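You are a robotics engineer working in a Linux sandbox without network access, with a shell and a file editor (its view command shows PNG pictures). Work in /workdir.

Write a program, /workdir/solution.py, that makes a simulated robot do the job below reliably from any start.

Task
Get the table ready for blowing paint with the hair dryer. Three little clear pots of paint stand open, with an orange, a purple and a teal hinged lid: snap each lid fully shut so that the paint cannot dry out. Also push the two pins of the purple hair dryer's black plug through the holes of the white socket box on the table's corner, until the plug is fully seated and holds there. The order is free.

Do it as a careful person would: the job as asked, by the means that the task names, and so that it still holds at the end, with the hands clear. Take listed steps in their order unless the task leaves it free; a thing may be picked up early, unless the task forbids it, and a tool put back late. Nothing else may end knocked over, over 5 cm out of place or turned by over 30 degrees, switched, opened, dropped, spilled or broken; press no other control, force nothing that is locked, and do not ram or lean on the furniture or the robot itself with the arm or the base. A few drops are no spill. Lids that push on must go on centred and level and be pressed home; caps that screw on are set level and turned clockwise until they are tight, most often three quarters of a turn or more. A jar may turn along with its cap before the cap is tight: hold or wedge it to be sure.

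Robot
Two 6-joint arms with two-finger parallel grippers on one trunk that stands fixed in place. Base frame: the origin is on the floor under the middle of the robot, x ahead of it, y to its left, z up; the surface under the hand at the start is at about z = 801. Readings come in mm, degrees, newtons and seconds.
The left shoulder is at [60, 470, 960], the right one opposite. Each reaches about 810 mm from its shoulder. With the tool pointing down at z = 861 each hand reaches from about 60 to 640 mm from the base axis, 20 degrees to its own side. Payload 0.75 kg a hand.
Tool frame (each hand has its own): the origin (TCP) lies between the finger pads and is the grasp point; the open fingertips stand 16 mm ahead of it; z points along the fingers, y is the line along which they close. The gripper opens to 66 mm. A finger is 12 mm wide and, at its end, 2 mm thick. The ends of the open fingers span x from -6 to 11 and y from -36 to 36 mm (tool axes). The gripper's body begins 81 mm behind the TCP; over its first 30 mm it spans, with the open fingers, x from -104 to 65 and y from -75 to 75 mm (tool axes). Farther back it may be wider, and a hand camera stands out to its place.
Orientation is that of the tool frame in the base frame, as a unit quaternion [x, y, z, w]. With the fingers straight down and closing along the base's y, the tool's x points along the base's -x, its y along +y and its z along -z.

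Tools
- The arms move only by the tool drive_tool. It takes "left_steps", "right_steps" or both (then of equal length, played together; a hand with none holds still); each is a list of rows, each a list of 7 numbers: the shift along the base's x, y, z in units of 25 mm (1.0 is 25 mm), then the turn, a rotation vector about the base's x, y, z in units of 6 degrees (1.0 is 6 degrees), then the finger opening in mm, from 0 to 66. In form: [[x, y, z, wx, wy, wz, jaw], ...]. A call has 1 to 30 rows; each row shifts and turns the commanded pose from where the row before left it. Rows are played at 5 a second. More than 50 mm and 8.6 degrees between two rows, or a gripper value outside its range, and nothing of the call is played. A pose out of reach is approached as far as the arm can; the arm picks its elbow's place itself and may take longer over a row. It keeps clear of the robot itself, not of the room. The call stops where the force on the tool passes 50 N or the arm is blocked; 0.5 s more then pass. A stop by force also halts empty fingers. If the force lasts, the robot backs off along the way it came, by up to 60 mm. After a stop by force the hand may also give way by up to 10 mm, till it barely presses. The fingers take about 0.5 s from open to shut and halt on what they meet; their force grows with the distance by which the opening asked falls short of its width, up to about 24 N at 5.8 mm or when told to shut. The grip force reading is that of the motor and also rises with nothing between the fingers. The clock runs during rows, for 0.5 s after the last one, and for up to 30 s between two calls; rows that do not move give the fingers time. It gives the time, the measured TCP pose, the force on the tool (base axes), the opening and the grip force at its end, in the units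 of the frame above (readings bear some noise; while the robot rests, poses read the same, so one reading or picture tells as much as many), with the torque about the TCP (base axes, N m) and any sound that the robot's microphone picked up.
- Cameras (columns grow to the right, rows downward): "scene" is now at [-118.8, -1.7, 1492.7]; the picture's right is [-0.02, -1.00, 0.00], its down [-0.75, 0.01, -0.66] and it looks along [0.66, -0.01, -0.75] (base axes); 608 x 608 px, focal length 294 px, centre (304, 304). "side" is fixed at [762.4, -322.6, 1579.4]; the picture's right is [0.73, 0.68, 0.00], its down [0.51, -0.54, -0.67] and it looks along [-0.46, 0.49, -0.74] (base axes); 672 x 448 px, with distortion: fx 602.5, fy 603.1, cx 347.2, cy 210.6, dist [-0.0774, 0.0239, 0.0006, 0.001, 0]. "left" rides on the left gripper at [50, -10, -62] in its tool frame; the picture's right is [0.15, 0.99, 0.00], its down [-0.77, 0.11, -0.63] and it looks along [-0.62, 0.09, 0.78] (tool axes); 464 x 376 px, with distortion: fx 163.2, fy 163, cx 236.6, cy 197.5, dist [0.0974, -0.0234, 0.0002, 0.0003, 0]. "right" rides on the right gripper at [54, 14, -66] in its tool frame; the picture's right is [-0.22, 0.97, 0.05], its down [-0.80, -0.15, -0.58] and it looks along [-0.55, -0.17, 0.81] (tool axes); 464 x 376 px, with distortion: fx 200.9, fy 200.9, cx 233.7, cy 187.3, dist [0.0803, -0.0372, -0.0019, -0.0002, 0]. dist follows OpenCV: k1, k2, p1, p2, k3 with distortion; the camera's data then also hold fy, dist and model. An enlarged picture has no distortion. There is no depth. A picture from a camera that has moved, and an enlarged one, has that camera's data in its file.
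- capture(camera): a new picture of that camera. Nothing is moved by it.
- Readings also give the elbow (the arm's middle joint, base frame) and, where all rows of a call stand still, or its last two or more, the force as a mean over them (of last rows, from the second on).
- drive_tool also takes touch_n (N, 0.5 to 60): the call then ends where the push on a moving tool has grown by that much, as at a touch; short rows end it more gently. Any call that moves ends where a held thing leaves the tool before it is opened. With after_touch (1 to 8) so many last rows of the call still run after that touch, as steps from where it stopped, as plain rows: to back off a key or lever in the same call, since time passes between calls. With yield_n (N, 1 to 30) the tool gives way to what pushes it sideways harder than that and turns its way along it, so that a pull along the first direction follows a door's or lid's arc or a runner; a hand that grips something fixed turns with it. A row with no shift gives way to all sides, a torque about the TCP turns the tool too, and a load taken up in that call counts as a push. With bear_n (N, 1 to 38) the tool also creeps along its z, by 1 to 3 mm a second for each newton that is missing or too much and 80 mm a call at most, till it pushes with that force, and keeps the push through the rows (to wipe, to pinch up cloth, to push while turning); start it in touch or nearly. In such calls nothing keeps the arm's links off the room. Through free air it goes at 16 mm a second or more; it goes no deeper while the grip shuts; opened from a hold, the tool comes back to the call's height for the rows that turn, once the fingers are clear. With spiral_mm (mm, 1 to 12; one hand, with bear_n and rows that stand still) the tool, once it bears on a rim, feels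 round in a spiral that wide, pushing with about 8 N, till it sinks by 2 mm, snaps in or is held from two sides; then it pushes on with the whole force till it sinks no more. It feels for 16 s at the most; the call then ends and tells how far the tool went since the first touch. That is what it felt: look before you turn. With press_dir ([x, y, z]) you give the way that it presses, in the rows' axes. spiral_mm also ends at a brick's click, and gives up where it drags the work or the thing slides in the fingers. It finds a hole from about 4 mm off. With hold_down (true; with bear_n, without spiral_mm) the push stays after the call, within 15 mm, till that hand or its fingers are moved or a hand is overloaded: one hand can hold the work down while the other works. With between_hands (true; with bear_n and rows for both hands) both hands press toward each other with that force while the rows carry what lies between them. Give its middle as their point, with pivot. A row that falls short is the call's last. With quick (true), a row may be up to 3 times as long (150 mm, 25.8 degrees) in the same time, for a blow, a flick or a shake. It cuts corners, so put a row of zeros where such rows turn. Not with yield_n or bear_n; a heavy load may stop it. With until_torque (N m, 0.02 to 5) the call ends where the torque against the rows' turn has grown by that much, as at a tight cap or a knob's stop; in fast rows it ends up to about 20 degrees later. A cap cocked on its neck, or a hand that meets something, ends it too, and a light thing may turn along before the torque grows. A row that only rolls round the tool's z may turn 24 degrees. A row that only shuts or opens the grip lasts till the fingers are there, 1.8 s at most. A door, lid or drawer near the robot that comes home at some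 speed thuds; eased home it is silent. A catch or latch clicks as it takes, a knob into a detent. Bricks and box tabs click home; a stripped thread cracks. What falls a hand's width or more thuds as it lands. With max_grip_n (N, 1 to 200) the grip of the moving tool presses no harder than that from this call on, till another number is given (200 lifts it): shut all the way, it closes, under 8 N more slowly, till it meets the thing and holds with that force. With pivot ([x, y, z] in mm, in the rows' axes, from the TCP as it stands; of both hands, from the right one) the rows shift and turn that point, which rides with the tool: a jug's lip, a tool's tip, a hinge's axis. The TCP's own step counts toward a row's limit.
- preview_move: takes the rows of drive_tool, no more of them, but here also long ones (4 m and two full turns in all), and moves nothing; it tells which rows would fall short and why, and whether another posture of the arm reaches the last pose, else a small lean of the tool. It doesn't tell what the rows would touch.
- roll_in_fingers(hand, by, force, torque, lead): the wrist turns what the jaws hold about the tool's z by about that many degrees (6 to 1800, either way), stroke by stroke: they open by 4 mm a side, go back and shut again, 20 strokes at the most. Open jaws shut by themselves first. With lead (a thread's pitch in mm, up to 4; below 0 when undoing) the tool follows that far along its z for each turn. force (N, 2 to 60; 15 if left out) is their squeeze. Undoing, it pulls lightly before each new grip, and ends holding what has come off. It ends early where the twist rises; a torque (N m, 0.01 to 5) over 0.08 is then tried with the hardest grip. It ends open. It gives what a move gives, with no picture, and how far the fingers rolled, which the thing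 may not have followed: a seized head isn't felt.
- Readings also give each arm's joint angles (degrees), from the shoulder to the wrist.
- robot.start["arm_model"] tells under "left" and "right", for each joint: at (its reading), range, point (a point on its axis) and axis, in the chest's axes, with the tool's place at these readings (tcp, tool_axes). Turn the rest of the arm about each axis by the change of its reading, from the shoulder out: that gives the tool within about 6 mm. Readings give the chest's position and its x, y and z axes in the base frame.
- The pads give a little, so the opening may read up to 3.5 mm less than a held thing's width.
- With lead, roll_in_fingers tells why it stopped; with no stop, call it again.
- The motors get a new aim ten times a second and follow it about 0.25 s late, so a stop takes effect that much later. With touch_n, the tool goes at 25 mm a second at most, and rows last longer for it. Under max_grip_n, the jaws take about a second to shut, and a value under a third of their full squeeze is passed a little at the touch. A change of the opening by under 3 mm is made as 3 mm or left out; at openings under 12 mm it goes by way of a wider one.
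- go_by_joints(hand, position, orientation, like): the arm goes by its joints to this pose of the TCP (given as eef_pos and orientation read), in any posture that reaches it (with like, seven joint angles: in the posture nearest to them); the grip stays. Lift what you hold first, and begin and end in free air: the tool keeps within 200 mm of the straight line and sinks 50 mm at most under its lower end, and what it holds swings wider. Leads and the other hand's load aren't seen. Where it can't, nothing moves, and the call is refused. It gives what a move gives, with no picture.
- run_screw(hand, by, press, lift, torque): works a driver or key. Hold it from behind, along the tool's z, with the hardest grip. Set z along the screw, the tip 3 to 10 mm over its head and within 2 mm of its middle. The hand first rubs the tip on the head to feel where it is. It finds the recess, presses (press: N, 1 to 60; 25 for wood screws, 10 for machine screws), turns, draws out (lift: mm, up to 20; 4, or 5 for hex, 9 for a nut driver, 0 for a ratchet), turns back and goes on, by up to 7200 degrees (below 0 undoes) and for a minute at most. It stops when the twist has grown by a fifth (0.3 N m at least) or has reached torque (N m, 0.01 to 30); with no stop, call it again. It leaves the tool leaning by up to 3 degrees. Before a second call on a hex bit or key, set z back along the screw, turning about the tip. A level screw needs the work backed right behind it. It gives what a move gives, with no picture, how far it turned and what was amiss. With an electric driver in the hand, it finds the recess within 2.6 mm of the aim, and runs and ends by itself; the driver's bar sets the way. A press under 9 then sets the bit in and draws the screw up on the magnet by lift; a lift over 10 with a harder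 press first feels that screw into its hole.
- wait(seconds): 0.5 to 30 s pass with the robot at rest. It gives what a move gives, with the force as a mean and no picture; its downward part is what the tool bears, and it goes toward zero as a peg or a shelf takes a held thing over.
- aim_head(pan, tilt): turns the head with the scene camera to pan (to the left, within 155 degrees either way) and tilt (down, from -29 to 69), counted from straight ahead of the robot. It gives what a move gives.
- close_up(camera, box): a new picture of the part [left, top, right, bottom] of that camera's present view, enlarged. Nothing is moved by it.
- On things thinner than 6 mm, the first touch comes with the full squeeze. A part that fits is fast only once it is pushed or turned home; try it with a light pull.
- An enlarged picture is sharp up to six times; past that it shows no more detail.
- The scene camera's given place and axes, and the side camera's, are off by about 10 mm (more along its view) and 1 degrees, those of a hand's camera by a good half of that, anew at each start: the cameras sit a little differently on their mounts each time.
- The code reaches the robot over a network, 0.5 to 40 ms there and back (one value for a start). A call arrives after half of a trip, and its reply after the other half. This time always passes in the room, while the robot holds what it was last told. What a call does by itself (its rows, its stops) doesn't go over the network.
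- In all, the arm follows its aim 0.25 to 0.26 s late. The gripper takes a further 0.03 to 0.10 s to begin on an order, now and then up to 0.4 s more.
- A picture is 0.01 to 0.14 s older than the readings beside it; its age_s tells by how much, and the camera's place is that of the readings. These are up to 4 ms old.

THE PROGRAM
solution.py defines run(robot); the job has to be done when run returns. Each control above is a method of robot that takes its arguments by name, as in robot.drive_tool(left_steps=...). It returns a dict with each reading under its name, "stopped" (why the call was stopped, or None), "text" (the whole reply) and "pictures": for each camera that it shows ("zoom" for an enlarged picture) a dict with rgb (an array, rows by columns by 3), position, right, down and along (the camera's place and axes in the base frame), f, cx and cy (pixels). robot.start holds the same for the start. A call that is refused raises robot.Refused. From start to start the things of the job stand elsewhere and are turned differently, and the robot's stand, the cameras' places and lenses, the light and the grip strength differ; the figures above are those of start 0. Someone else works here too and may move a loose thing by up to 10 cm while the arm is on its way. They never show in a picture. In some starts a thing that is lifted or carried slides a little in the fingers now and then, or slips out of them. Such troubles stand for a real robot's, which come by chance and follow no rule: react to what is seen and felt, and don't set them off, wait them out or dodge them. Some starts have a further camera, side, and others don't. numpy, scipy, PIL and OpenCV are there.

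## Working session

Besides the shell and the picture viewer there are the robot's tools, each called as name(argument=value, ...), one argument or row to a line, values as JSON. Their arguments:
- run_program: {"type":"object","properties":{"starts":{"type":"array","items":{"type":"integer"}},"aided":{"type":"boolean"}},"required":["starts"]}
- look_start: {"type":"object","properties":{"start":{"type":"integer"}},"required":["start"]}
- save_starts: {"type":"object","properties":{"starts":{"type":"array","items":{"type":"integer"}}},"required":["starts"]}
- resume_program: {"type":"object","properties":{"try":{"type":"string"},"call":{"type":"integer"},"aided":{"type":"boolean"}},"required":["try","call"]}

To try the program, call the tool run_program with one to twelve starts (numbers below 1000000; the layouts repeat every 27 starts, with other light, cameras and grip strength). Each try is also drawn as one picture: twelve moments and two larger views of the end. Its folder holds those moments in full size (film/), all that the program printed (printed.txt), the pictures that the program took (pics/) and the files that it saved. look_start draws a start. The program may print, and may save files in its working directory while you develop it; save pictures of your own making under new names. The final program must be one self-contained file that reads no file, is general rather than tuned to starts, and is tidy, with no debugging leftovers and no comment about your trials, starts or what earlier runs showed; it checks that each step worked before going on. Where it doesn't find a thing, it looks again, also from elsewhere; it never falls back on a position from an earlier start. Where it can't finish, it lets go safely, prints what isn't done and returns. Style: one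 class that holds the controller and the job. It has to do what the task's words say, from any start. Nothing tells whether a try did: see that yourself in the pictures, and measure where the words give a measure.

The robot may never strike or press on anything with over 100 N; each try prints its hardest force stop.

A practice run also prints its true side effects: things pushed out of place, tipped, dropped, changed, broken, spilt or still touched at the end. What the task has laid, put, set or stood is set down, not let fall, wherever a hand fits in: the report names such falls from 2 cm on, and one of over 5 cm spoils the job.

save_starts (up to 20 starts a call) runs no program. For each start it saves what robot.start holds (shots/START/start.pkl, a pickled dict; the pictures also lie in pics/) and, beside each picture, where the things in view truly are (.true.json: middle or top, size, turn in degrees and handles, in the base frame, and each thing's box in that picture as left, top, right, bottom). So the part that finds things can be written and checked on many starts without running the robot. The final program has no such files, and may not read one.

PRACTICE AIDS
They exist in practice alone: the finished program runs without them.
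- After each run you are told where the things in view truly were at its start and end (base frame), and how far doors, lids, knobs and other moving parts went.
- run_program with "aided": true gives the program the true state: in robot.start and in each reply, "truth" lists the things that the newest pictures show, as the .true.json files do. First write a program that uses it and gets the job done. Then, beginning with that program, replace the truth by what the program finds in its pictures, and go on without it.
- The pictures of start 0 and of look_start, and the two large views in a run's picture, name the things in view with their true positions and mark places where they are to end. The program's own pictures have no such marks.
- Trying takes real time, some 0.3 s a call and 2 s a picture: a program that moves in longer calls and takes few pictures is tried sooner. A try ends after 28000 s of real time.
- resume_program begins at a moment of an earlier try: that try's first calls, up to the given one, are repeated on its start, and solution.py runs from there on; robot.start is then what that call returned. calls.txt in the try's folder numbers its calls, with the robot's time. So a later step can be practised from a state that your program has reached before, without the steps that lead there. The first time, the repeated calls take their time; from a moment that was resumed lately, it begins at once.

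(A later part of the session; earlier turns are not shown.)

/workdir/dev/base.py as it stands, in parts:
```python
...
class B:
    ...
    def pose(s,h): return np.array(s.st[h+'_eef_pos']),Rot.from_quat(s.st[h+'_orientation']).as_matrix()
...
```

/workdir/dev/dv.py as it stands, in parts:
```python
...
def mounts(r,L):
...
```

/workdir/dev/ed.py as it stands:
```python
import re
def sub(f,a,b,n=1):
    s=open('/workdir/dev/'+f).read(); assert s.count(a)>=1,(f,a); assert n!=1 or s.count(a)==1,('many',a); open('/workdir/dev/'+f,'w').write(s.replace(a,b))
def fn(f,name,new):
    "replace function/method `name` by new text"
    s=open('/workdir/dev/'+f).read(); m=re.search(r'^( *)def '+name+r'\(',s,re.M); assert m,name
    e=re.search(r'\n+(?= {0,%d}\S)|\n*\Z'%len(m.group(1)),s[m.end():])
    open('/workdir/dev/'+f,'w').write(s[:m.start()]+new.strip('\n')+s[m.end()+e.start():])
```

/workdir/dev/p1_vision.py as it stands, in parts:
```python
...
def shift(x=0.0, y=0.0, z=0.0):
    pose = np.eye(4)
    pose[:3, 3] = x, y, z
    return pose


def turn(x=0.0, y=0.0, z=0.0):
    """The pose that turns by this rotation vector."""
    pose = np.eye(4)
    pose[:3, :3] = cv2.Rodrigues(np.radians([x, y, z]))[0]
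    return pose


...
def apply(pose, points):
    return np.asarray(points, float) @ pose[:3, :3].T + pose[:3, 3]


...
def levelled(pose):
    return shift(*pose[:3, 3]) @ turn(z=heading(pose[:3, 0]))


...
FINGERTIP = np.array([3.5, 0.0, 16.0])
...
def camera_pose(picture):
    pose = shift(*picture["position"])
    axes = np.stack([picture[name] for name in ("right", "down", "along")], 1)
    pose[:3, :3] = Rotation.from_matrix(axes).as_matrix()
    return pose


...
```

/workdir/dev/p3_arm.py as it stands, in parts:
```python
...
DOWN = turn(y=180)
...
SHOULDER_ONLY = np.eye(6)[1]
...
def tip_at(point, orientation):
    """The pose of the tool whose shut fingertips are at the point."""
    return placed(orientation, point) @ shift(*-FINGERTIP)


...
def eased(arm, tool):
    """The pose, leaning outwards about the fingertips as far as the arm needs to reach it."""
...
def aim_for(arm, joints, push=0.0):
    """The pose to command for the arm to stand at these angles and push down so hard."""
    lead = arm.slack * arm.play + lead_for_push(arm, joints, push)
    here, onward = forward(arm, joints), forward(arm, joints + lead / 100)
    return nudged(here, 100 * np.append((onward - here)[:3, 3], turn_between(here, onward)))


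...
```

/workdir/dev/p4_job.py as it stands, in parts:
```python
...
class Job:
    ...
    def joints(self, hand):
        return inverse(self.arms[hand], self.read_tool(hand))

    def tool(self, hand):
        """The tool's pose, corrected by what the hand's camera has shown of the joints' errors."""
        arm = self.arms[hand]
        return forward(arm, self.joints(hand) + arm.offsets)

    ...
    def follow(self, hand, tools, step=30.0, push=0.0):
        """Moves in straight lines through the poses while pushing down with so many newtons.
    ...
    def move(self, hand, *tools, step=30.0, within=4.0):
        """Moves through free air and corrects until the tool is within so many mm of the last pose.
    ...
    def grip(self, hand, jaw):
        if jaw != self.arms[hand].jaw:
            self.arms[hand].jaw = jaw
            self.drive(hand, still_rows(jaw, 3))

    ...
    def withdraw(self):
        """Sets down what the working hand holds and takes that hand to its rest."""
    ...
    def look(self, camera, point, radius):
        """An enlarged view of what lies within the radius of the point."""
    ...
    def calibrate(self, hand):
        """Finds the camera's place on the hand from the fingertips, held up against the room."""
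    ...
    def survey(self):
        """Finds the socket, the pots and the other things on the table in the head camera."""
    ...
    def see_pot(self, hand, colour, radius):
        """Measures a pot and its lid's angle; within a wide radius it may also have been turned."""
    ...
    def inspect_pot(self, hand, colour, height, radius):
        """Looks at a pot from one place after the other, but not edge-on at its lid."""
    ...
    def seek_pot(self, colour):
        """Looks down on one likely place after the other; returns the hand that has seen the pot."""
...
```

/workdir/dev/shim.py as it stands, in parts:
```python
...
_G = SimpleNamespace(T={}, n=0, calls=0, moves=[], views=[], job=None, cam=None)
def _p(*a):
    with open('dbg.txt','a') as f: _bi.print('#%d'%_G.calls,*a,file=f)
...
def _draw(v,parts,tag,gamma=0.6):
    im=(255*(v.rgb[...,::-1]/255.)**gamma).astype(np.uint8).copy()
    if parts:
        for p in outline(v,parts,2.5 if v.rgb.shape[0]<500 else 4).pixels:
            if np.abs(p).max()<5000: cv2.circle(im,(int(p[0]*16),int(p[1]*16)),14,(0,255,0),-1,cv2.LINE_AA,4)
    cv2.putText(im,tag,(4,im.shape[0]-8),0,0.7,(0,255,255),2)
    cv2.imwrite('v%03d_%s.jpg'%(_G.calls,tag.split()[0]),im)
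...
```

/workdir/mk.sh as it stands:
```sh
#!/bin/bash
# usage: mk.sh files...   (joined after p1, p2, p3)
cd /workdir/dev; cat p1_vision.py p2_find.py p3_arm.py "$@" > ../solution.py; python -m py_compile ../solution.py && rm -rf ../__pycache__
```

View /workdir/runs/021_start777001/film.png

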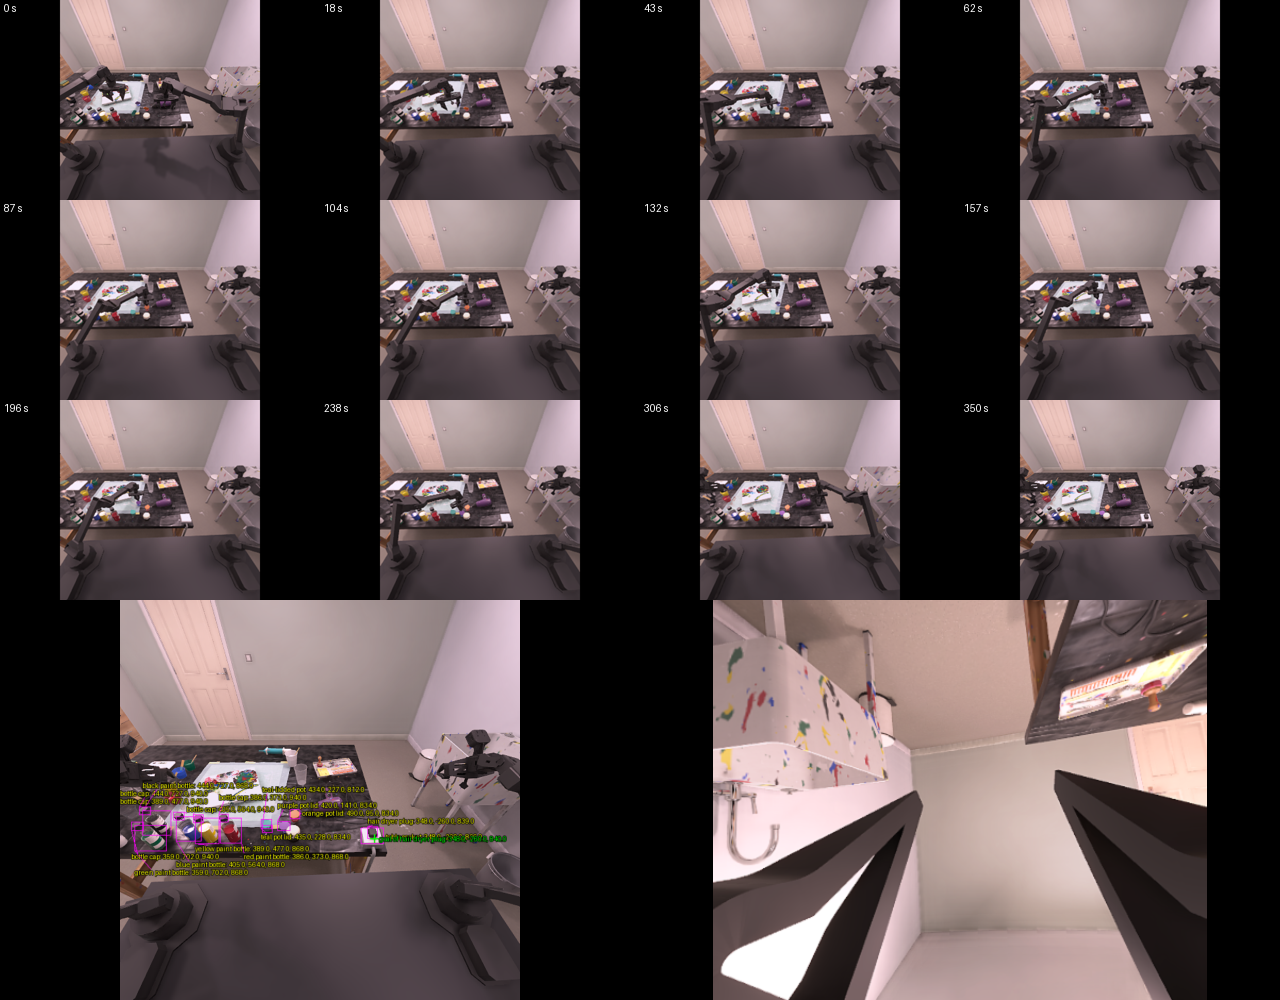

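```bash
cd /workdir && sed -n 138,148p runs/021_start777001/calls.txt | cut -c1-420; ls runs/021_start777001 | head -80 | tr '\n' ' '; cat dev/x3.py; sed -n 1,46p runs/021_start777001/dbg.txt | cut -c1-150
```

```text
138 187.2 s close_up
139 189.4 s drive_tool
140 191.9 s drive_tool
141 193.0 s drive_tool
142 194.3 s drive_tool
143 195.2 s drive_tool
144 196.1 s drive_tool
145 197.1 s drive_tool
146 198.0 s drive_tool
147 200.4 s drive_tool
148 201.3 s drive_tool
calls.txt dbg.txt film film.png log.pkl pics printed.txt solution.py v002_fingers.jpg v004_fingers.jpg v006_socket.jpg v007_socket.jpg v008_orange.jpg v009_teal.jpg v010_purple.jpg v013_teal.jpg v016_teal.jpg v022_teal.jpg v036_teal.jpg v039_orange.jpg v042_orange.jpg v051_orange.jpg v066_orange.jpg v080_orange.jpg v095_orange.jpg v098_purple.jpg v101_purple.jpg v109_purple.jpg v125_purple.jpg v138_purple.jpg v150_purple.jpg v152_purple.jpg v155_purple.jpg v158_socket.jpg v159_socket.jpg v160_orange.jpg v161_teal.jpg v162_purple.jpg v164_purple.jpg v167_purple.jpg v184_purple.jpg v188_socket.jpg v191_socket.jpg v193_socket.jpg v194_plug.jpg v198_plug.jpg v201_plug.jpg v207_plug.jpg v211_plug.jpg v213_plug.jpg v217_plug.jpg v218_socket.jpg v222_plug.jpg v223_socket.jpg v234_socket.jpg v235_plug.jpg v249_socket.jpg v250_plug.jpg def _main(j):
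    for hand in HANDS: j.calibrate(hand)
    j.survey()
    fo=j.follow
    def follow(hand,tools,step=30.,push=0.):
        r=fo(hand,tools,step,push)
        tip=apply(inv(levelled(j.pots[c].pose)),apply(j.tool(hand),FINGERTIP))
        if tip[2]<40:
            v=j.look('side',j.pots[c].pose[:3,3]+[0,0,-10],60); _draw(v,None,'press',0.8)
            t=_G.T[c+'-lidded pot']; _p('      tip',tip,_G.T[c+' pot lid']['now'],_G.T[c+' pot lid']['pivot'],t['centre'],t['tilt'])
        return r
    j.follow=follow
    for c in ('orange',): j.attempt(c,partial(j.shut_lid,c))
#2 fingers left 0.67 [0.8 4.7 3.2] yaw -0.1 tilt 0.6 [] 0.6s
#4 fingers right 0.70 [-3.1  3.5  1.7] yaw -0.3 tilt 0.7 [] 0.5s
#6 socket scene 0.09 [401.9  96.1 858. ] yaw 74.2 tilt 2.0 [] ERR [ 53.9 356.1  21. ] [ -1.2   1.6 -13.8] 0 0.7s
#7 socket scene 0.58 [ 370.6 -256.3  838.4] yaw 88.0 tilt 0.8 [] ERR [22.6  3.7  1.4] [-0.2 -0.8 -0. ] 0 1.2s
#8 orange scene 0.76 [500.5  97.4 844.5] yaw -5.6 tilt 0.5 [110.1] ERR [13.9 -2.2 12.5] [ 0.5 -0.1 -0.4] 108.5 1.2s
#9 teal scene 0.75 [447.7 225.  842.6] yaw 40.3 tilt 1.3 [104.] ERR [15.6 -3.6 10.6] [-1.3 -0.2 -1. ] 100.0 1.6s
#10 purple scene 0.77 [585.1 194.5 833.8] yaw 6.2 tilt 1.7 [106.3] ERR [25.5 -0.5  1.8] [-0.2 -1.6 -0.2] 107.1 1.4s
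#13 teal left 0.76 [437.  242.7 839.9] yaw 43.0 tilt 1.9 [102.] ERR [ 4.9 14.   7.9] [ 1.1 -1.6  1.7] 100.0 0.9s
#16 teal left 0.81 [426.9 228.3 834.4] yaw 43.6 tilt 0.8 [99.7] ERR [-5.1 -0.3  2.4] [ 0.8 -0.2  2.3] 100.0 0.6s
#22 teal left 0.79 [428.1 224.6 832.1] yaw 40.7 tilt 2.2 [12.1] ERR [-4.2 -4.8  0.1] [0.2 2.2 0.2] 12.6 0.6s
#27    press push 4 miss [-1.3  1.  -2.5] F [-1.3  0.1  4.2] lean 1  
#28    press push 4 miss [-1.1  1.  -1.6] F [ 1.7 -0.7  6. ] lean 1  
#29    press push 4 miss [-0.2  0.5 -0.4] F [ 2.8 -0.8  9.7] lean 1  
#30    press push 13 miss [0.1 0.4 0.4] F [ 7.2 -4.4 19.7] lean 0  
#31    press push 22 miss [0.2 0.3 0.7] F [ 8.6 -3.4 27.6] lean 0  
#32    press push 30 miss [ 0.2  0.5 -0.4] F [ 5.7 -1.1 31.9] lean 0  
#33    !! drive_tool stopped in row 2 (left hand): the force on the tool passed its limit at 50 N (the readings are from after the stop); the commande
#36 teal left 0.83 [431.4 221.2 833.5] yaw 41.1 tilt 2.5 [0.2] ERR [-1.9 -5.2  1.5] [-0.3  2.5  0.5] -0.0 0.7s
#36 >> Done: shutting the teal lid.
#39 orange left 0.83 [486.4  93.2 840. ] yaw -5.5 tilt 1.2 [108.] ERR [-0.2 -6.4  8. ] [-0.2 -1.1 -0.3] 108.5 0.9s
#42 orange left 0.82 [483.2  92.8 834.5] yaw -5.7 tilt 0.6 [107.9] ERR [-3.4 -6.8  2.5] [ 0.  -0.6 -0.6] 108.5 0.7s
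#51 orange left 0.83 [483.4  93.  836.4] yaw -6.5 tilt 1.5 [14.] ERR [-5.2 -6.6  4.4] [ 0.1  1.5 -1.4] 13.7 0.7s
#55    press push 4 miss [-0.9  1.1 -5.5] F [ 4.2 -3.   6.5] lean 2  
#56    press push 4 miss [-0.2  0.4 -3.4] F [ 7.4 -6.1  9.5] lean 2  
#57    press push 4 miss [ 1.2 -1.   0.5] F [ 19.7 -16.7  15.9] lean 3  
#58    press push 13 miss [ 1.  -0.9  0.9] F [-10.4   8.3  16.9] lean 3  
#59    press push 22 miss [ 0.8 -0.1  0.6] F [-18.8  17.4  21.9] lean 2  
#60    press push 30 miss [0.8 0.  0.8] F [-11.7  10.9  30.9] lean 2  
#61    press push 40 miss [0.7 0.2 0.8] F [-15.8  14.9  40.4] lean 2  
#62    !! drive_tool stopped in row 2 (left hand): the force on the tool passed its limit at 50 N (the readings are from after the stop); the commande
#66 orange left 0.83 [482.9  91.3 837.3] yaw -6.8 tilt 2.3 [4.6] ERR [-3.6 -6.   5.3] [ 0.1  2.3 -1.1] 3.9 0.6s
#74    press push 4 miss [-3.7  3.7 -6.8] F [ 4.4 -3.2  5.5] lean 2  
#75    press push 4 miss [-3.5  3.  -6.8] F [ 4.3 -2.6  6.1] lean 2  
#76    press push 4 miss [-1.7  2.5 -2.1] F [ 19.8 -17.3  15. ] lean 3  
#77    press push 1 miss [-0.1  0.1 -0. ] F [ 17.2 -15.1  11.3] lean 3  
#80 orange left 0.83 [483.5  92.6 839.6] yaw -7.0 tilt 2.0 [4.7] ERR [-2.1 -5.7  7.6] [-0.3  2.  -1.2] 3.9 0.6s
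#86    press push 4 miss [-1.   1.  -5.3] F [-8.7  8.   1.4] lean 1  
#87    press push 4 miss [ 0.5  0.  -1.8] F [ 14.7 -11.9  10.6] lean 2  
#88    press push 4 miss [ 1.1 -0.4  0.7] F [ 19.7 -16.8  15.1] lean 2  
#89    press push 13 miss [ 1.  -0.3  0.9] F [ 9.6 -7.7 16.2] lean 2  
#90    press push 22 miss [ 0.1 -0.1  0.6] F [-18.5  16.1  18.7] lean 2  
#91    press push 30 miss [ 0.5 -1.6  0.8] F [ 2.6 -2.4 33.4] lean 2  
#92    !! drive_tool stopped in row 3 (left hand): the force on the tool passed its limit at 50 N (the readings are from after the stop); the commande
#93    !! drive_tool None ['heard: click']
#95 orange left 0.82 [487.   88.9 842.8] yaw -7.0 tilt 1.9 [0.7] ERR [-1.6 -6.5 10.8] [ 0.2  1.9 -1.3] -0.0 0.6s
#95 >> Done: shutting the orange lid.
```

```bash
cd /workdir && cat > dev/x4.py <<'EOF'
def _main(j):
    hand='left'; arm=j.arms[hand]; arm.jaw=0; c='purple'
    with suppress(Exception):
        j.lenses['side']=j.robot.capture(camera='side')['pictures']['side']; j.casts['side']=1.0; j.mounts['side']=camera_pose(j.lenses['side'])
    arm.slack=SHOULDER_ONLY; arm.aim=aim_for(arm,j.joints(hand),4); start=j.tool(hand)
    for push in (None,4,6,8,10,13,22):
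        if push: j.follow(hand,[shift(z=-.5)@start],push=push)
        tip=apply(j.tool(hand),FINGERTIP)
        for cam in ('side','scene','left'):
            if cam in j.lenses:
                v=j.look(cam,tip+[0,0,-20],60); _draw(v,None,cam,0.8)
        t=_G.T.get(c+'-lidded pot',{}); _p('      tip',tip,_G.T[c+' pot lid']['now'],_G.T[c+' pot lid']['pivot'],t.get('centre'),t.get('tilt'))
EOF
./mk.sh p4_job.py shim.py x4.py
```

```text
(no output)
```

resume_program(
  try="021_start777001",
  call=144,
  aided=true,
)

```text
start 777001: the program ran to its end; ended at 202 s after 31 calls; force stops 4, the hardest at 50 N; side effects: pot was pushed out of place; the hand isn't clear of pot lid; picture: runs/022_start777001/film.png
truly, at the start (base frame, mm): orange pot lid middle [450.0, 103.0, 860.0], turned to 108.5 degrees (shut 0.0, open 130.0); purple pot lid middle [524.0, 191.0, 860.0], turned to 107.1 degrees (shut 0.0, open 130.0); teal pot lid middle [407.0, 207.0, 861.0], turned to 100.0 degrees (shut 0.0, open 130.0); hair dryer plug middle [493.0, -172.0, 813.0], turned -100.0 degrees; table socket middle [348.0, -260.0, 826.0], turned 88.0 degrees; bottle cap middle [386.0, 373.0, 940.0], turned 102.0 degrees; timer dial middle [380.0, 95.0, 839.0], turned to 0.0 degrees (shut 0.0, open 355.0); red paint bottle middle [386.0, 373.0, 868.0], turned 102.0 degrees; bottle cap middle [389.0, 477.0, 940.0], turned 101.0 degrees; kitchen timer middle [380.0, 95.0, 809.0], turned 98.0 degrees; teal-lidded pot middle [432.0, 229.0, 812.0], turned 131.0 degrees; yellow paint bottle middle [389.0, 477.0, 868.0], turned 101.0 degrees; orange-lidded pot middle [487.0, 99.0, 812.0], turned 85.0 degrees; hair dryer middle [612.0, -38.0, 815.0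], turned 96.0 degrees; bottle cap middle [405.0, 564.0, 940.0], turned 139.0 degrees; purple-lidded pot middle [560.0, 195.0, 812.0], turned 96.0 degrees
truly, at the end (base frame, mm): orange pot lid middle [490.0, 95.0, 834.0], turned to -0.0 degrees (shut 0.0, open 130.0); purple pot lid middle [504.0, 177.0, 836.0], turned to 3.9 degrees (shut 0.0, open 130.0); teal pot lid middle [435.0, 228.0, 834.0], turned to -0.0 degrees (shut 0.0, open 130.0); hair dryer plug middle [493.0, -172.0, 813.0], turned -100.0 degrees; table socket middle [348.0, -260.0, 826.0], turned 88.0 degrees; purple-lidded pot middle [503.0, 177.0, 812.0], turned 104.0 degrees; orange-lidded pot middle [488.0, 95.0, 812.0], turned 84.0 degrees; teal-lidded pot middle [434.0, 227.0, 812.0], turned 131.0 degrees; kitchen timer middle [380.0, 95.0, 809.0], turned 98.0 degrees; timer dial middle [380.0, 95.0, 839.0], turned to 0.0 degrees (shut 0.0, open 355.0); red paint bottle middle [386.0, 373.0, 868.0], turned 102.0 degrees; tall clear cup middle [793.0, 70.0, 850.0], turned 116.0 degrees; hair dryer middle [612.0, -38.0, 815.0], turned 96.0 degrees; bottle cap middle [386.0, 373.0, 940.0], turned 102.0 degrees; hair dryer switch middle [635.0, -89.0, 840.0], slid to -0.0 (shut 0.0, open 16.0); yellow paint bottle middle [389.0, 477.0, 868.0], turned 101.0 degrees
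truly, parts that move: orange pot lid turns from 0 (shut) to 130 (open) degrees: 108.5 at the start, -0 to 108.5 on the way, -0 at the end; purple pot lid turns from 0 (shut) to 130 (open) degrees: 107.1 at the start, 2.6 to 107.1 on the way, 3.9 at the end; teal pot lid turns from 0 (shut) to 130 (open) degrees: 100 at the start, -0 to 100 on the way, -0 at the end; timer dial turns from 0 (shut) to 355 (open) degrees: 0 at the start, 0 to 0 on the way, 0 at the end; hair dryer switch slides from 0 (shut) to 16 (open) mm: -0 at the start, -0 to -0 on the way, -0 at the end
```

```bash
cd /workdir && cat runs/022_start777001/dbg.txt | cut -c1-170; ls runs/022_start777001; cat mont.py | head -20
```

```text
#7       tip [575.3 192.  836.6] 3.3 [531.0, 187.0, 833.0] [558.0, 190.0, 812.0] 1
#8    _main push 4 miss [0.4 0.1 0.6] F [-5.2  4.  13.4] lean 3  
#11       tip [575.8 192.1 836.7] 3.9 [518.0, 185.0, 845.0] [537.0, 186.0, 817.0] 19
#12    _main push 6 miss [ -2.9   1.5 -11.2] F [0.7 0.2 4.8] lean 2  
#15       tip [572.4 193.6 825. ] 3.9 [477.0, 170.0, 833.0] [503.0, 177.0, 812.0] 0
#16    _main push 8 miss [ -4.2   2.8 -14.8] F [-9.5  4.5  2.3] lean 1  
#19       tip [571.1 194.9 821.3] 3.9 [477.0, 170.0, 833.0] [503.0, 177.0, 812.0] 0
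#20    _main push 10 miss [ -5.3   3.3 -17.8] F [-7.1  5.1  3. ] lean 1  
#23       tip [570.  195.3 818.3] 3.9 [477.0, 170.0, 833.0] [503.0, 177.0, 812.0] 0
#24    _main push 13 miss [ -7.4   4.5 -22.4] F [ 6.5 -3.5  4.3] lean 1  
#27       tip [567.9 196.5 813.8] 3.9 [477.0, 170.0, 833.0] [503.0, 177.0, 812.0] 0
#28    _main push 22 miss [-13.    7.2 -41.2] F [-12.3   7.4   1.9] lean 3  
#31       tip [562.3 199.2 794.9] 3.9 [477.0, 170.0, 833.0] [503.0, 177.0, 812.0] 0
calls.txt
dbg.txt
film
film.png
log.pkl
pics
printed.txt
solution.py
v005_side.jpg
v006_scene.jpg
v007_left.jpg
v009_side.jpg
v010_scene.jpg
v011_left.jpg
v013_side.jpg
v014_scene.jpg
v015_left.jpg
v017_side.jpg
v018_scene.jpg
v019_left.jpg
v021_side.jpg
v022_scene.jpg
v023_left.jpg
v025_side.jpg
v026_scene.jpg
v027_left.jpg
v029_side.jpg
v030_scene.jpg
v031_left.jpg
import cv2,numpy as np,sys,glob,os
def mont(files,out='/workdir/pics/m.png',cols=3,w=460,h=None,gamma=1.0,labels=None):
    ims=[]
    for k,f in enumerate(files):
        im=cv2.imread(f) if isinstance(f,str) else f
        if im.ndim==2: im=cv2.cvtColor(im,cv2.COLOR_GRAY2BGR)
        s=w/im.shape[1]; im=cv2.resize(im,(w,int(im.shape[0]*s)),interpolation=cv2.INTER_AREA if s<1 else cv2.INTER_CUBIC)
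        if gamma!=1: im=(255*(im/255.)**gamma).astype(np.uint8)
        lab=labels[k] if labels else (os.path.basename(f) if isinstance(f,str) else '')
        cv2.putText(im,str(lab),(3,12),0,0.4,(0,255,255),1)
        ims.append(im)
    rows=[]
    for i in range(0,len(ims),cols):
        r=ims[i:i+cols]; H=max(x.shape[0] for x in r)
        r=[np.pad(x,((0,H-x.shape[0]),(0,0),(0,0))) for x in r]
        while len(r)<cols:r.append(np.zeros((H,w,3),np.uint8))
        rows.append(np.hstack(r))
    cv2.imwrite(out,np.vstack(rows))
if __name__=='__main__':
    mont(sys.argv[4:],cols=int(sys.argv[1]),w=int(sys.argv[2]),gamma=float(sys.argv[3]))
```

```bash
cd /workdir/runs/022_start777001 && python ../../mont.py 2 600 0.8 v005_side.jpg v007_left.jpg v009_side.jpg v011_left.jpg
```

```text
(no output)
```

View /workdir/pics/m.png

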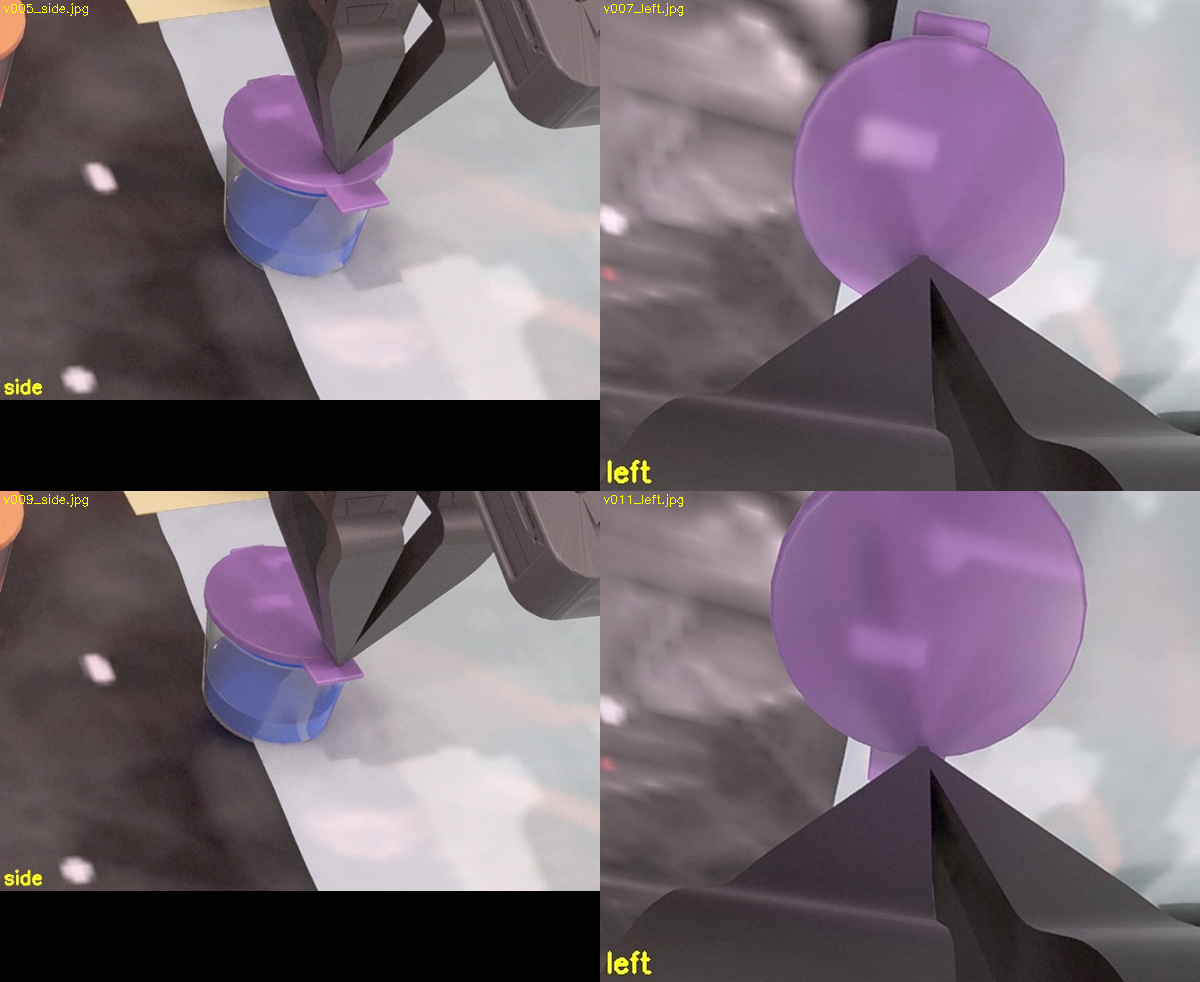

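```bash
cd /workdir && cat > dev/x5.py <<'EOF'
def _main(j):
    hand='left'; arm=j.arms[hand]; c='purple'
    j.lenses['side']=j.robot.capture(camera='side')['pictures']['side']; j.casts['side']=1.0; j.mounts['side']=camera_pose(j.lenses['side'])
    j.working=hand; j.withdraw()
    j.calibrate(hand); j.survey(); j.seek_pot(c); pot=j.pots[c]
    def truth(tag):
        v=j.look('side',pot.pose[:3,3]+[0,0,-10],60); _draw(v,None,tag,0.8)
        t=_G.T.get(c+'-lidded pot',{}); _p('      ',tag,'tip',apply(inv(levelled(pot.pose)),apply(j.tool(hand),FINGERTIP+[4.5,0,0])),_G.T[c+' pot lid']['now'],_G.T[c+' pot lid']['pivot'],t.get('centre'),t.get('tilt'))
        return t.get('tilt',0)
    for x in (9,12,14,16,18):
        pot.stay=object(); j.inspect_pot(hand,c,75,24)
        j.grip(hand,0)
        def at(z): return eased(arm,tip_at(apply(levelled(pot.pose),[x,0,z]),DOWN@turn(y=-12)))@shift(x=-4.5)
        j.move(hand,at(70),at(16),step=15,within=2)
        before=pot.pose; j.see_pot(hand,c,10); _p('X',x,'hover diff',apply(inv(levelled(before)),pot.pose[:3,3]))
        j.move(hand,at(9),step=6,within=1.5); truth('hover')
        start,sunk=j.tool(hand),0
        for push in (4,4,13,30,30,30):
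            j.follow(hand,[shift(z=-sunk-1)@start],push=push); sunk=(start-j.tool(hand))[2,3]
            if truth('x%d_%d'%(x,push))>2: break
        j.follow(hand,[j.tool(hand)],push=1)
EOF
./mk.sh p4_job.py shim.py x5.py
```

```text
(no output)
```

resume_program(
  try="021_start777001",
  call=109,
  aided=true,
)

```text
start 777001: the program crashed; ended at 187 s after 37 calls; force stops 4, the hardest at 50 N; side effects: pot lid is still touched; picture: runs/023_start777001/film.png
truly, at the start (base frame, mm): orange pot lid middle [450.0, 103.0, 860.0], turned to 108.5 degrees (shut 0.0, open 130.0); purple pot lid middle [524.0, 191.0, 860.0], turned to 107.1 degrees (shut 0.0, open 130.0); teal pot lid middle [407.0, 207.0, 861.0], turned to 100.0 degrees (shut 0.0, open 130.0); hair dryer plug middle [493.0, -172.0, 813.0], turned -100.0 degrees; table socket middle [348.0, -260.0, 826.0], turned 88.0 degrees; bottle cap middle [386.0, 373.0, 940.0], turned 102.0 degrees; timer dial middle [380.0, 95.0, 839.0], turned to 0.0 degrees (shut 0.0, open 355.0); red paint bottle middle [386.0, 373.0, 868.0], turned 102.0 degrees; bottle cap middle [389.0, 477.0, 940.0], turned 101.0 degrees; kitchen timer middle [380.0, 95.0, 809.0], turned 98.0 degrees; teal-lidded pot middle [432.0, 229.0, 812.0], turned 131.0 degrees; yellow paint bottle middle [389.0, 477.0, 868.0], turned 101.0 degrees; orange-lidded pot middle [487.0, 99.0, 812.0], turned 85.0 degrees; hair dryer middle [612.0, -38.0, 815.0], turned 96.0 degrees; bottle cap middle [405.0, 564.0, 940.0], turned 139.0 degrees; purple-lidded pot middle [560.0, 195.0, 812.0], turned 96.0 degrees
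truly, at the end (base frame, mm): orange pot lid middle [490.0, 95.0, 834.0], turned to -0.0 degrees (shut 0.0, open 130.0); purple pot lid middle [560.0, 193.0, 836.0], turned to 3.9 degrees (shut 0.0, open 130.0); teal pot lid middle [435.0, 228.0, 834.0], turned to -0.0 degrees (shut 0.0, open 130.0); hair dryer plug middle [493.0, -172.0, 813.0], turned -100.0 degrees; table socket middle [348.0, -260.0, 826.0], turned 88.0 degrees; purple-lidded pot middle [558.0, 193.0, 812.0], turned 97.0 degrees; orange-lidded pot middle [488.0, 95.0, 812.0], turned 84.0 degrees; teal-lidded pot middle [434.0, 227.0, 812.0], turned 131.0 degrees; timer dial middle [380.0, 95.0, 839.0], turned to 0.0 degrees (shut 0.0, open 355.0); kitchen timer middle [380.0, 95.0, 809.0], turned 98.0 degrees; red paint bottle middle [386.0, 373.0, 868.0], turned 102.0 degrees; tall clear cup middle [793.0, 70.0, 850.0], turned 116.0 degrees; hair dryer middle [612.0, -38.0, 815.0], turned 96.0 degrees; bottle cap middle [386.0, 373.0, 940.0], turned 102.0 degrees; hair dryer switch middle [635.0, -89.0, 840.0], slid to -0.0 (shut 0.0, open 16.0); yellow paint bottle middle [389.0, 477.0, 868.0], turned 101.0 degrees
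truly, parts that move: orange pot lid turns from 0 (shut) to 130 (open) degrees: 108.5 at the start, -0 to 108.5 on the way, -0 at the end; purple pot lid turns from 0 (shut) to 130 (open) degrees: 107.1 at the start, 3.4 to 107.1 on the way, 3.9 at the end; teal pot lid turns from 0 (shut) to 130 (open) degrees: 100 at the start, -0 to 100 on the way, -0 at the end; timer dial turns from 0 (shut) to 355 (open) degrees: 0 at the start, 0 to 0 on the way, 0 at the end; hair dryer switch slides from 0 (shut) to 16 (open) mm: -0 at the start, -0 to -0 on the way, -0 at the end
Traceback (most recent call last):
  File "solution.py", line 1430, in run
    _G.job=Job(_Robot(robot)); globals().get('_main',Job.run)(_G.job)
                               ~~~~~~~~~~~~~~~~~~~~~~~~~~~~~~^^^^^^^^
  File "solution.py", line 1450, in _main
    j.follow(hand,[shift(z=-sunk-1)@start],push=push); sunk=(start-j.tool(hand))[2,3]
    ~~~~~~~~^^^^^^^^^^^^^^^^^^^^^^^^^^^^^^^^^^^^^^^^^
  File "solution.py", line 1411, in _f
    arm=j.arms[h]; play=arm.play.copy(); q0=j.joints(h); r=_follow(j,h,tools,step,push,**k); by=_sys._getframe(1).f_code.co_name
                                                           ~~~~~~~^^^^^^^^^^^^^^^^^^^^^^^^^
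  File "solution.py", line 832, in follow
    self.drive(hand, rows + still_rows(arm.jaw, 1))
    ~~~~~~~~~~^^^^^^^^^^^^^^^^^^^^^^^^^^^^^^^^^^^^^
  File "solution.py", line 815, in drive
    raise RuntimeError(f"the {hand} arm was stopped")
RuntimeError: the left arm was stopped
```

```bash
cd /workdir && cut -c1-150 runs/023_start777001/dbg.txt
```

```text
#7 fingers left 0.68 [0.9 4.5 2.8] yaw 0.1 tilt 0.9 [] 0.5s
#9 socket scene 0.09 [409.3  97.3 849.3] yaw 61.5 tilt 2.1 [] ERR [ 61.3 357.3  12.3] [ -1.6   1.3 -26.5] 0 0.6s
#10 socket scene 0.58 [ 370.6 -256.3  838.4] yaw 88.0 tilt 0.8 [] ERR [22.6  3.7  1.4] [-0.2 -0.8 -0. ] 0 1.2s
#11 orange scene 0.56 [497.3  93.3 851.9] yaw 9.6 tilt 4.7 [97.3] ERR [ 8.8 -2.1 19.9] [-1.7  4.4 15.4] -0.0 2.0s
#12 orange scene 0.81 [503.6  93.6 843.3] yaw -5.4 tilt 1.6 [0.5] ERR [15.1 -1.8 11.3] [-0.6  1.5  0.4] -0.0 0.9s
#13 teal scene 0.79 [449.6 222.9 842.7] yaw 40.8 tilt 2.1 [-0.1] ERR [16.3 -3.4 10.7] [-0.6  2.   0.3] -0.0 0.9s
#14 purple scene 0.78 [580.  192.8 840.8] yaw 5.3 tilt 0.6 [11.8] ERR [19.5 -2.1  8.8] [-0.6 -0.3 -1.1] 13.3 0.9s
#17 purple left 0.87 [576.2 212.7 821.1] yaw 10.0 tilt 3.9 [60.8] ERR [ 15.6  17.7 -10.9] [1.2 3.7 3.6] 13.3 0.9s
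#20 purple left 0.81 [582.4 197.6 837.9] yaw 8.2 tilt 4.7 [17.6] ERR [21.9  2.6  5.9] [ 1.7 -4.4  1.9] 13.3 0.5s
#25 purple left 0.80 [562.2 188.1 833.8] yaw 6.5 tilt 1.5 [10.7] ERR [ 1.6 -6.9  1.8] [-1.4 -0.6  0.1] 10.8 0.4s
#25 X 9 hover diff [-3.   0.4  4.7]
#30        hover tip [8.3 2.  5.6] 3.9 [534.0, 192.0, 833.0] [560.0, 195.0, 812.0] 0
#31    _main push 4 miss [-0.7 -0.   0.6] F [-4.6  4.1  5.4] lean 12  
#32        x9_4 tip [7.6 2.  5.2] 3.8 [533.0, 192.0, 833.0] [560.0, 195.0, 812.0] 0
#33    _main push 4 miss [-0.7 -0.1  1. ] F [-5.2  4.4  5.7] lean 12  
#34        x9_4 tip [7.6 1.9 5.2] 3.8 [533.0, 192.0, 833.0] [560.0, 195.0, 812.0] 0
#35    _main push 13 miss [-1.1  0.   0.4] F [-7.4  4.5 14.9] lean 11  
#36        x9_13 tip [7.2 2.1 4.7] 3.4 [532.0, 192.0, 833.0] [559.0, 195.0, 812.0] 0
#37    !! drive_tool stopped in row 2 (left hand): the force on the tool passed its limit at 50 N (the readings are from after the stop); the commande
```

```bash
cd /workdir && python - <<'EOF'
import sys; sys.path.insert(0,'dev')
from ed import *
sub('x5.py','''        for push in (4,4,13,30,30,30):
            j.follow(hand,[shift(z=-sunk-1)@start],push=push); sunk=(start-j.tool(hand))[2,3]
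''','''        for push in (4,4,13,20,26,26,26):
            try: j.follow(hand,[shift(z=-sunk-1)@start],push=push); sunk=(start-j.tool(hand))[2,3]
            except RuntimeError: break
''')
EOF
./mk.sh p4_job.py shim.py x5.py
```

```text
(no output)
```

resume_program(
  try="021_start777001",
  call=109,
  aided=true,
)

```text
start 777001: the program ran to its end; ended at 274 s after 143 calls; force stops 0; side effects: pot lid is still touched; picture: runs/024_start777001/film.png
truly, at the start (base frame, mm): orange pot lid middle [450.0, 103.0, 860.0], turned to 108.5 degrees (shut 0.0, open 130.0); purple pot lid middle [524.0, 191.0, 860.0], turned to 107.1 degrees (shut 0.0, open 130.0); teal pot lid middle [407.0, 207.0, 861.0], turned to 100.0 degrees (shut 0.0, open 130.0); hair dryer plug middle [493.0, -172.0, 813.0], turned -100.0 degrees; table socket middle [348.0, -260.0, 826.0], turned 88.0 degrees; bottle cap middle [386.0, 373.0, 940.0], turned 102.0 degrees; timer dial middle [380.0, 95.0, 839.0], turned to 0.0 degrees (shut 0.0, open 355.0); red paint bottle middle [386.0, 373.0, 868.0], turned 102.0 degrees; bottle cap middle [389.0, 477.0, 940.0], turned 101.0 degrees; kitchen timer middle [380.0, 95.0, 809.0], turned 98.0 degrees; teal-lidded pot middle [432.0, 229.0, 812.0], turned 131.0 degrees; yellow paint bottle middle [389.0, 477.0, 868.0], turned 101.0 degrees; orange-lidded pot middle [487.0, 99.0, 812.0], turned 85.0 degrees; hair dryer middle [612.0, -38.0, 815.0], turned 96.0 degrees; bottle cap middle [405.0, 564.0, 940.0], turned 139.0 degrees; purple-lidded pot middle [560.0, 195.0, 812.0], turned 96.0 degrees
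truly, at the end (base frame, mm): orange pot lid middle [490.0, 95.0, 834.0], turned to -0.0 degrees (shut 0.0, open 130.0); purple pot lid middle [559.0, 188.0, 836.0], turned to 3.5 degrees (shut 0.0, open 130.0); teal pot lid middle [435.0, 228.0, 834.0], turned to -0.0 degrees (shut 0.0, open 130.0); hair dryer plug middle [493.0, -172.0, 813.0], turned -100.0 degrees; table socket middle [348.0, -260.0, 826.0], turned 88.0 degrees; purple-lidded pot middle [556.0, 188.0, 813.0], turned 97.0 degrees; orange-lidded pot middle [488.0, 95.0, 812.0], turned 84.0 degrees; teal-lidded pot middle [434.0, 227.0, 812.0], turned 131.0 degrees; timer dial middle [380.0, 95.0, 839.0], turned to 0.0 degrees (shut 0.0, open 355.0); kitchen timer middle [380.0, 95.0, 809.0], turned 98.0 degrees; tall clear cup middle [793.0, 70.0, 850.0], turned 116.0 degrees; hair dryer middle [612.0, -38.0, 815.0], turned 96.0 degrees; red paint bottle middle [386.0, 373.0, 868.0], turned 102.0 degrees; bottle cap middle [386.0, 373.0, 940.0], turned 102.0 degrees; hair dryer switch middle [635.0, -89.0, 840.0], slid to -0.0 (shut 0.0, open 16.0); wet canvas middle [744.0, 483.0, 809.0], turned 110.0 degrees
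truly, parts that move: orange pot lid turns from 0 (shut) to 130 (open) degrees: 108.5 at the start, -0 to 108.5 on the way, -0 at the end; purple pot lid turns from 0 (shut) to 130 (open) degrees: 107.1 at the start, 2.6 to 107.1 on the way, 3.5 at the end; teal pot lid turns from 0 (shut) to 130 (open) degrees: 100 at the start, -0 to 100 on the way, -0 at the end; timer dial turns from 0 (shut) to 355 (open) degrees: 0 at the start, 0 to 0 on the way, 0 at the end; hair dryer switch slides from 0 (shut) to 16 (open) mm: -0 at the start, -0 to -0 on the way, -0 at the end
```

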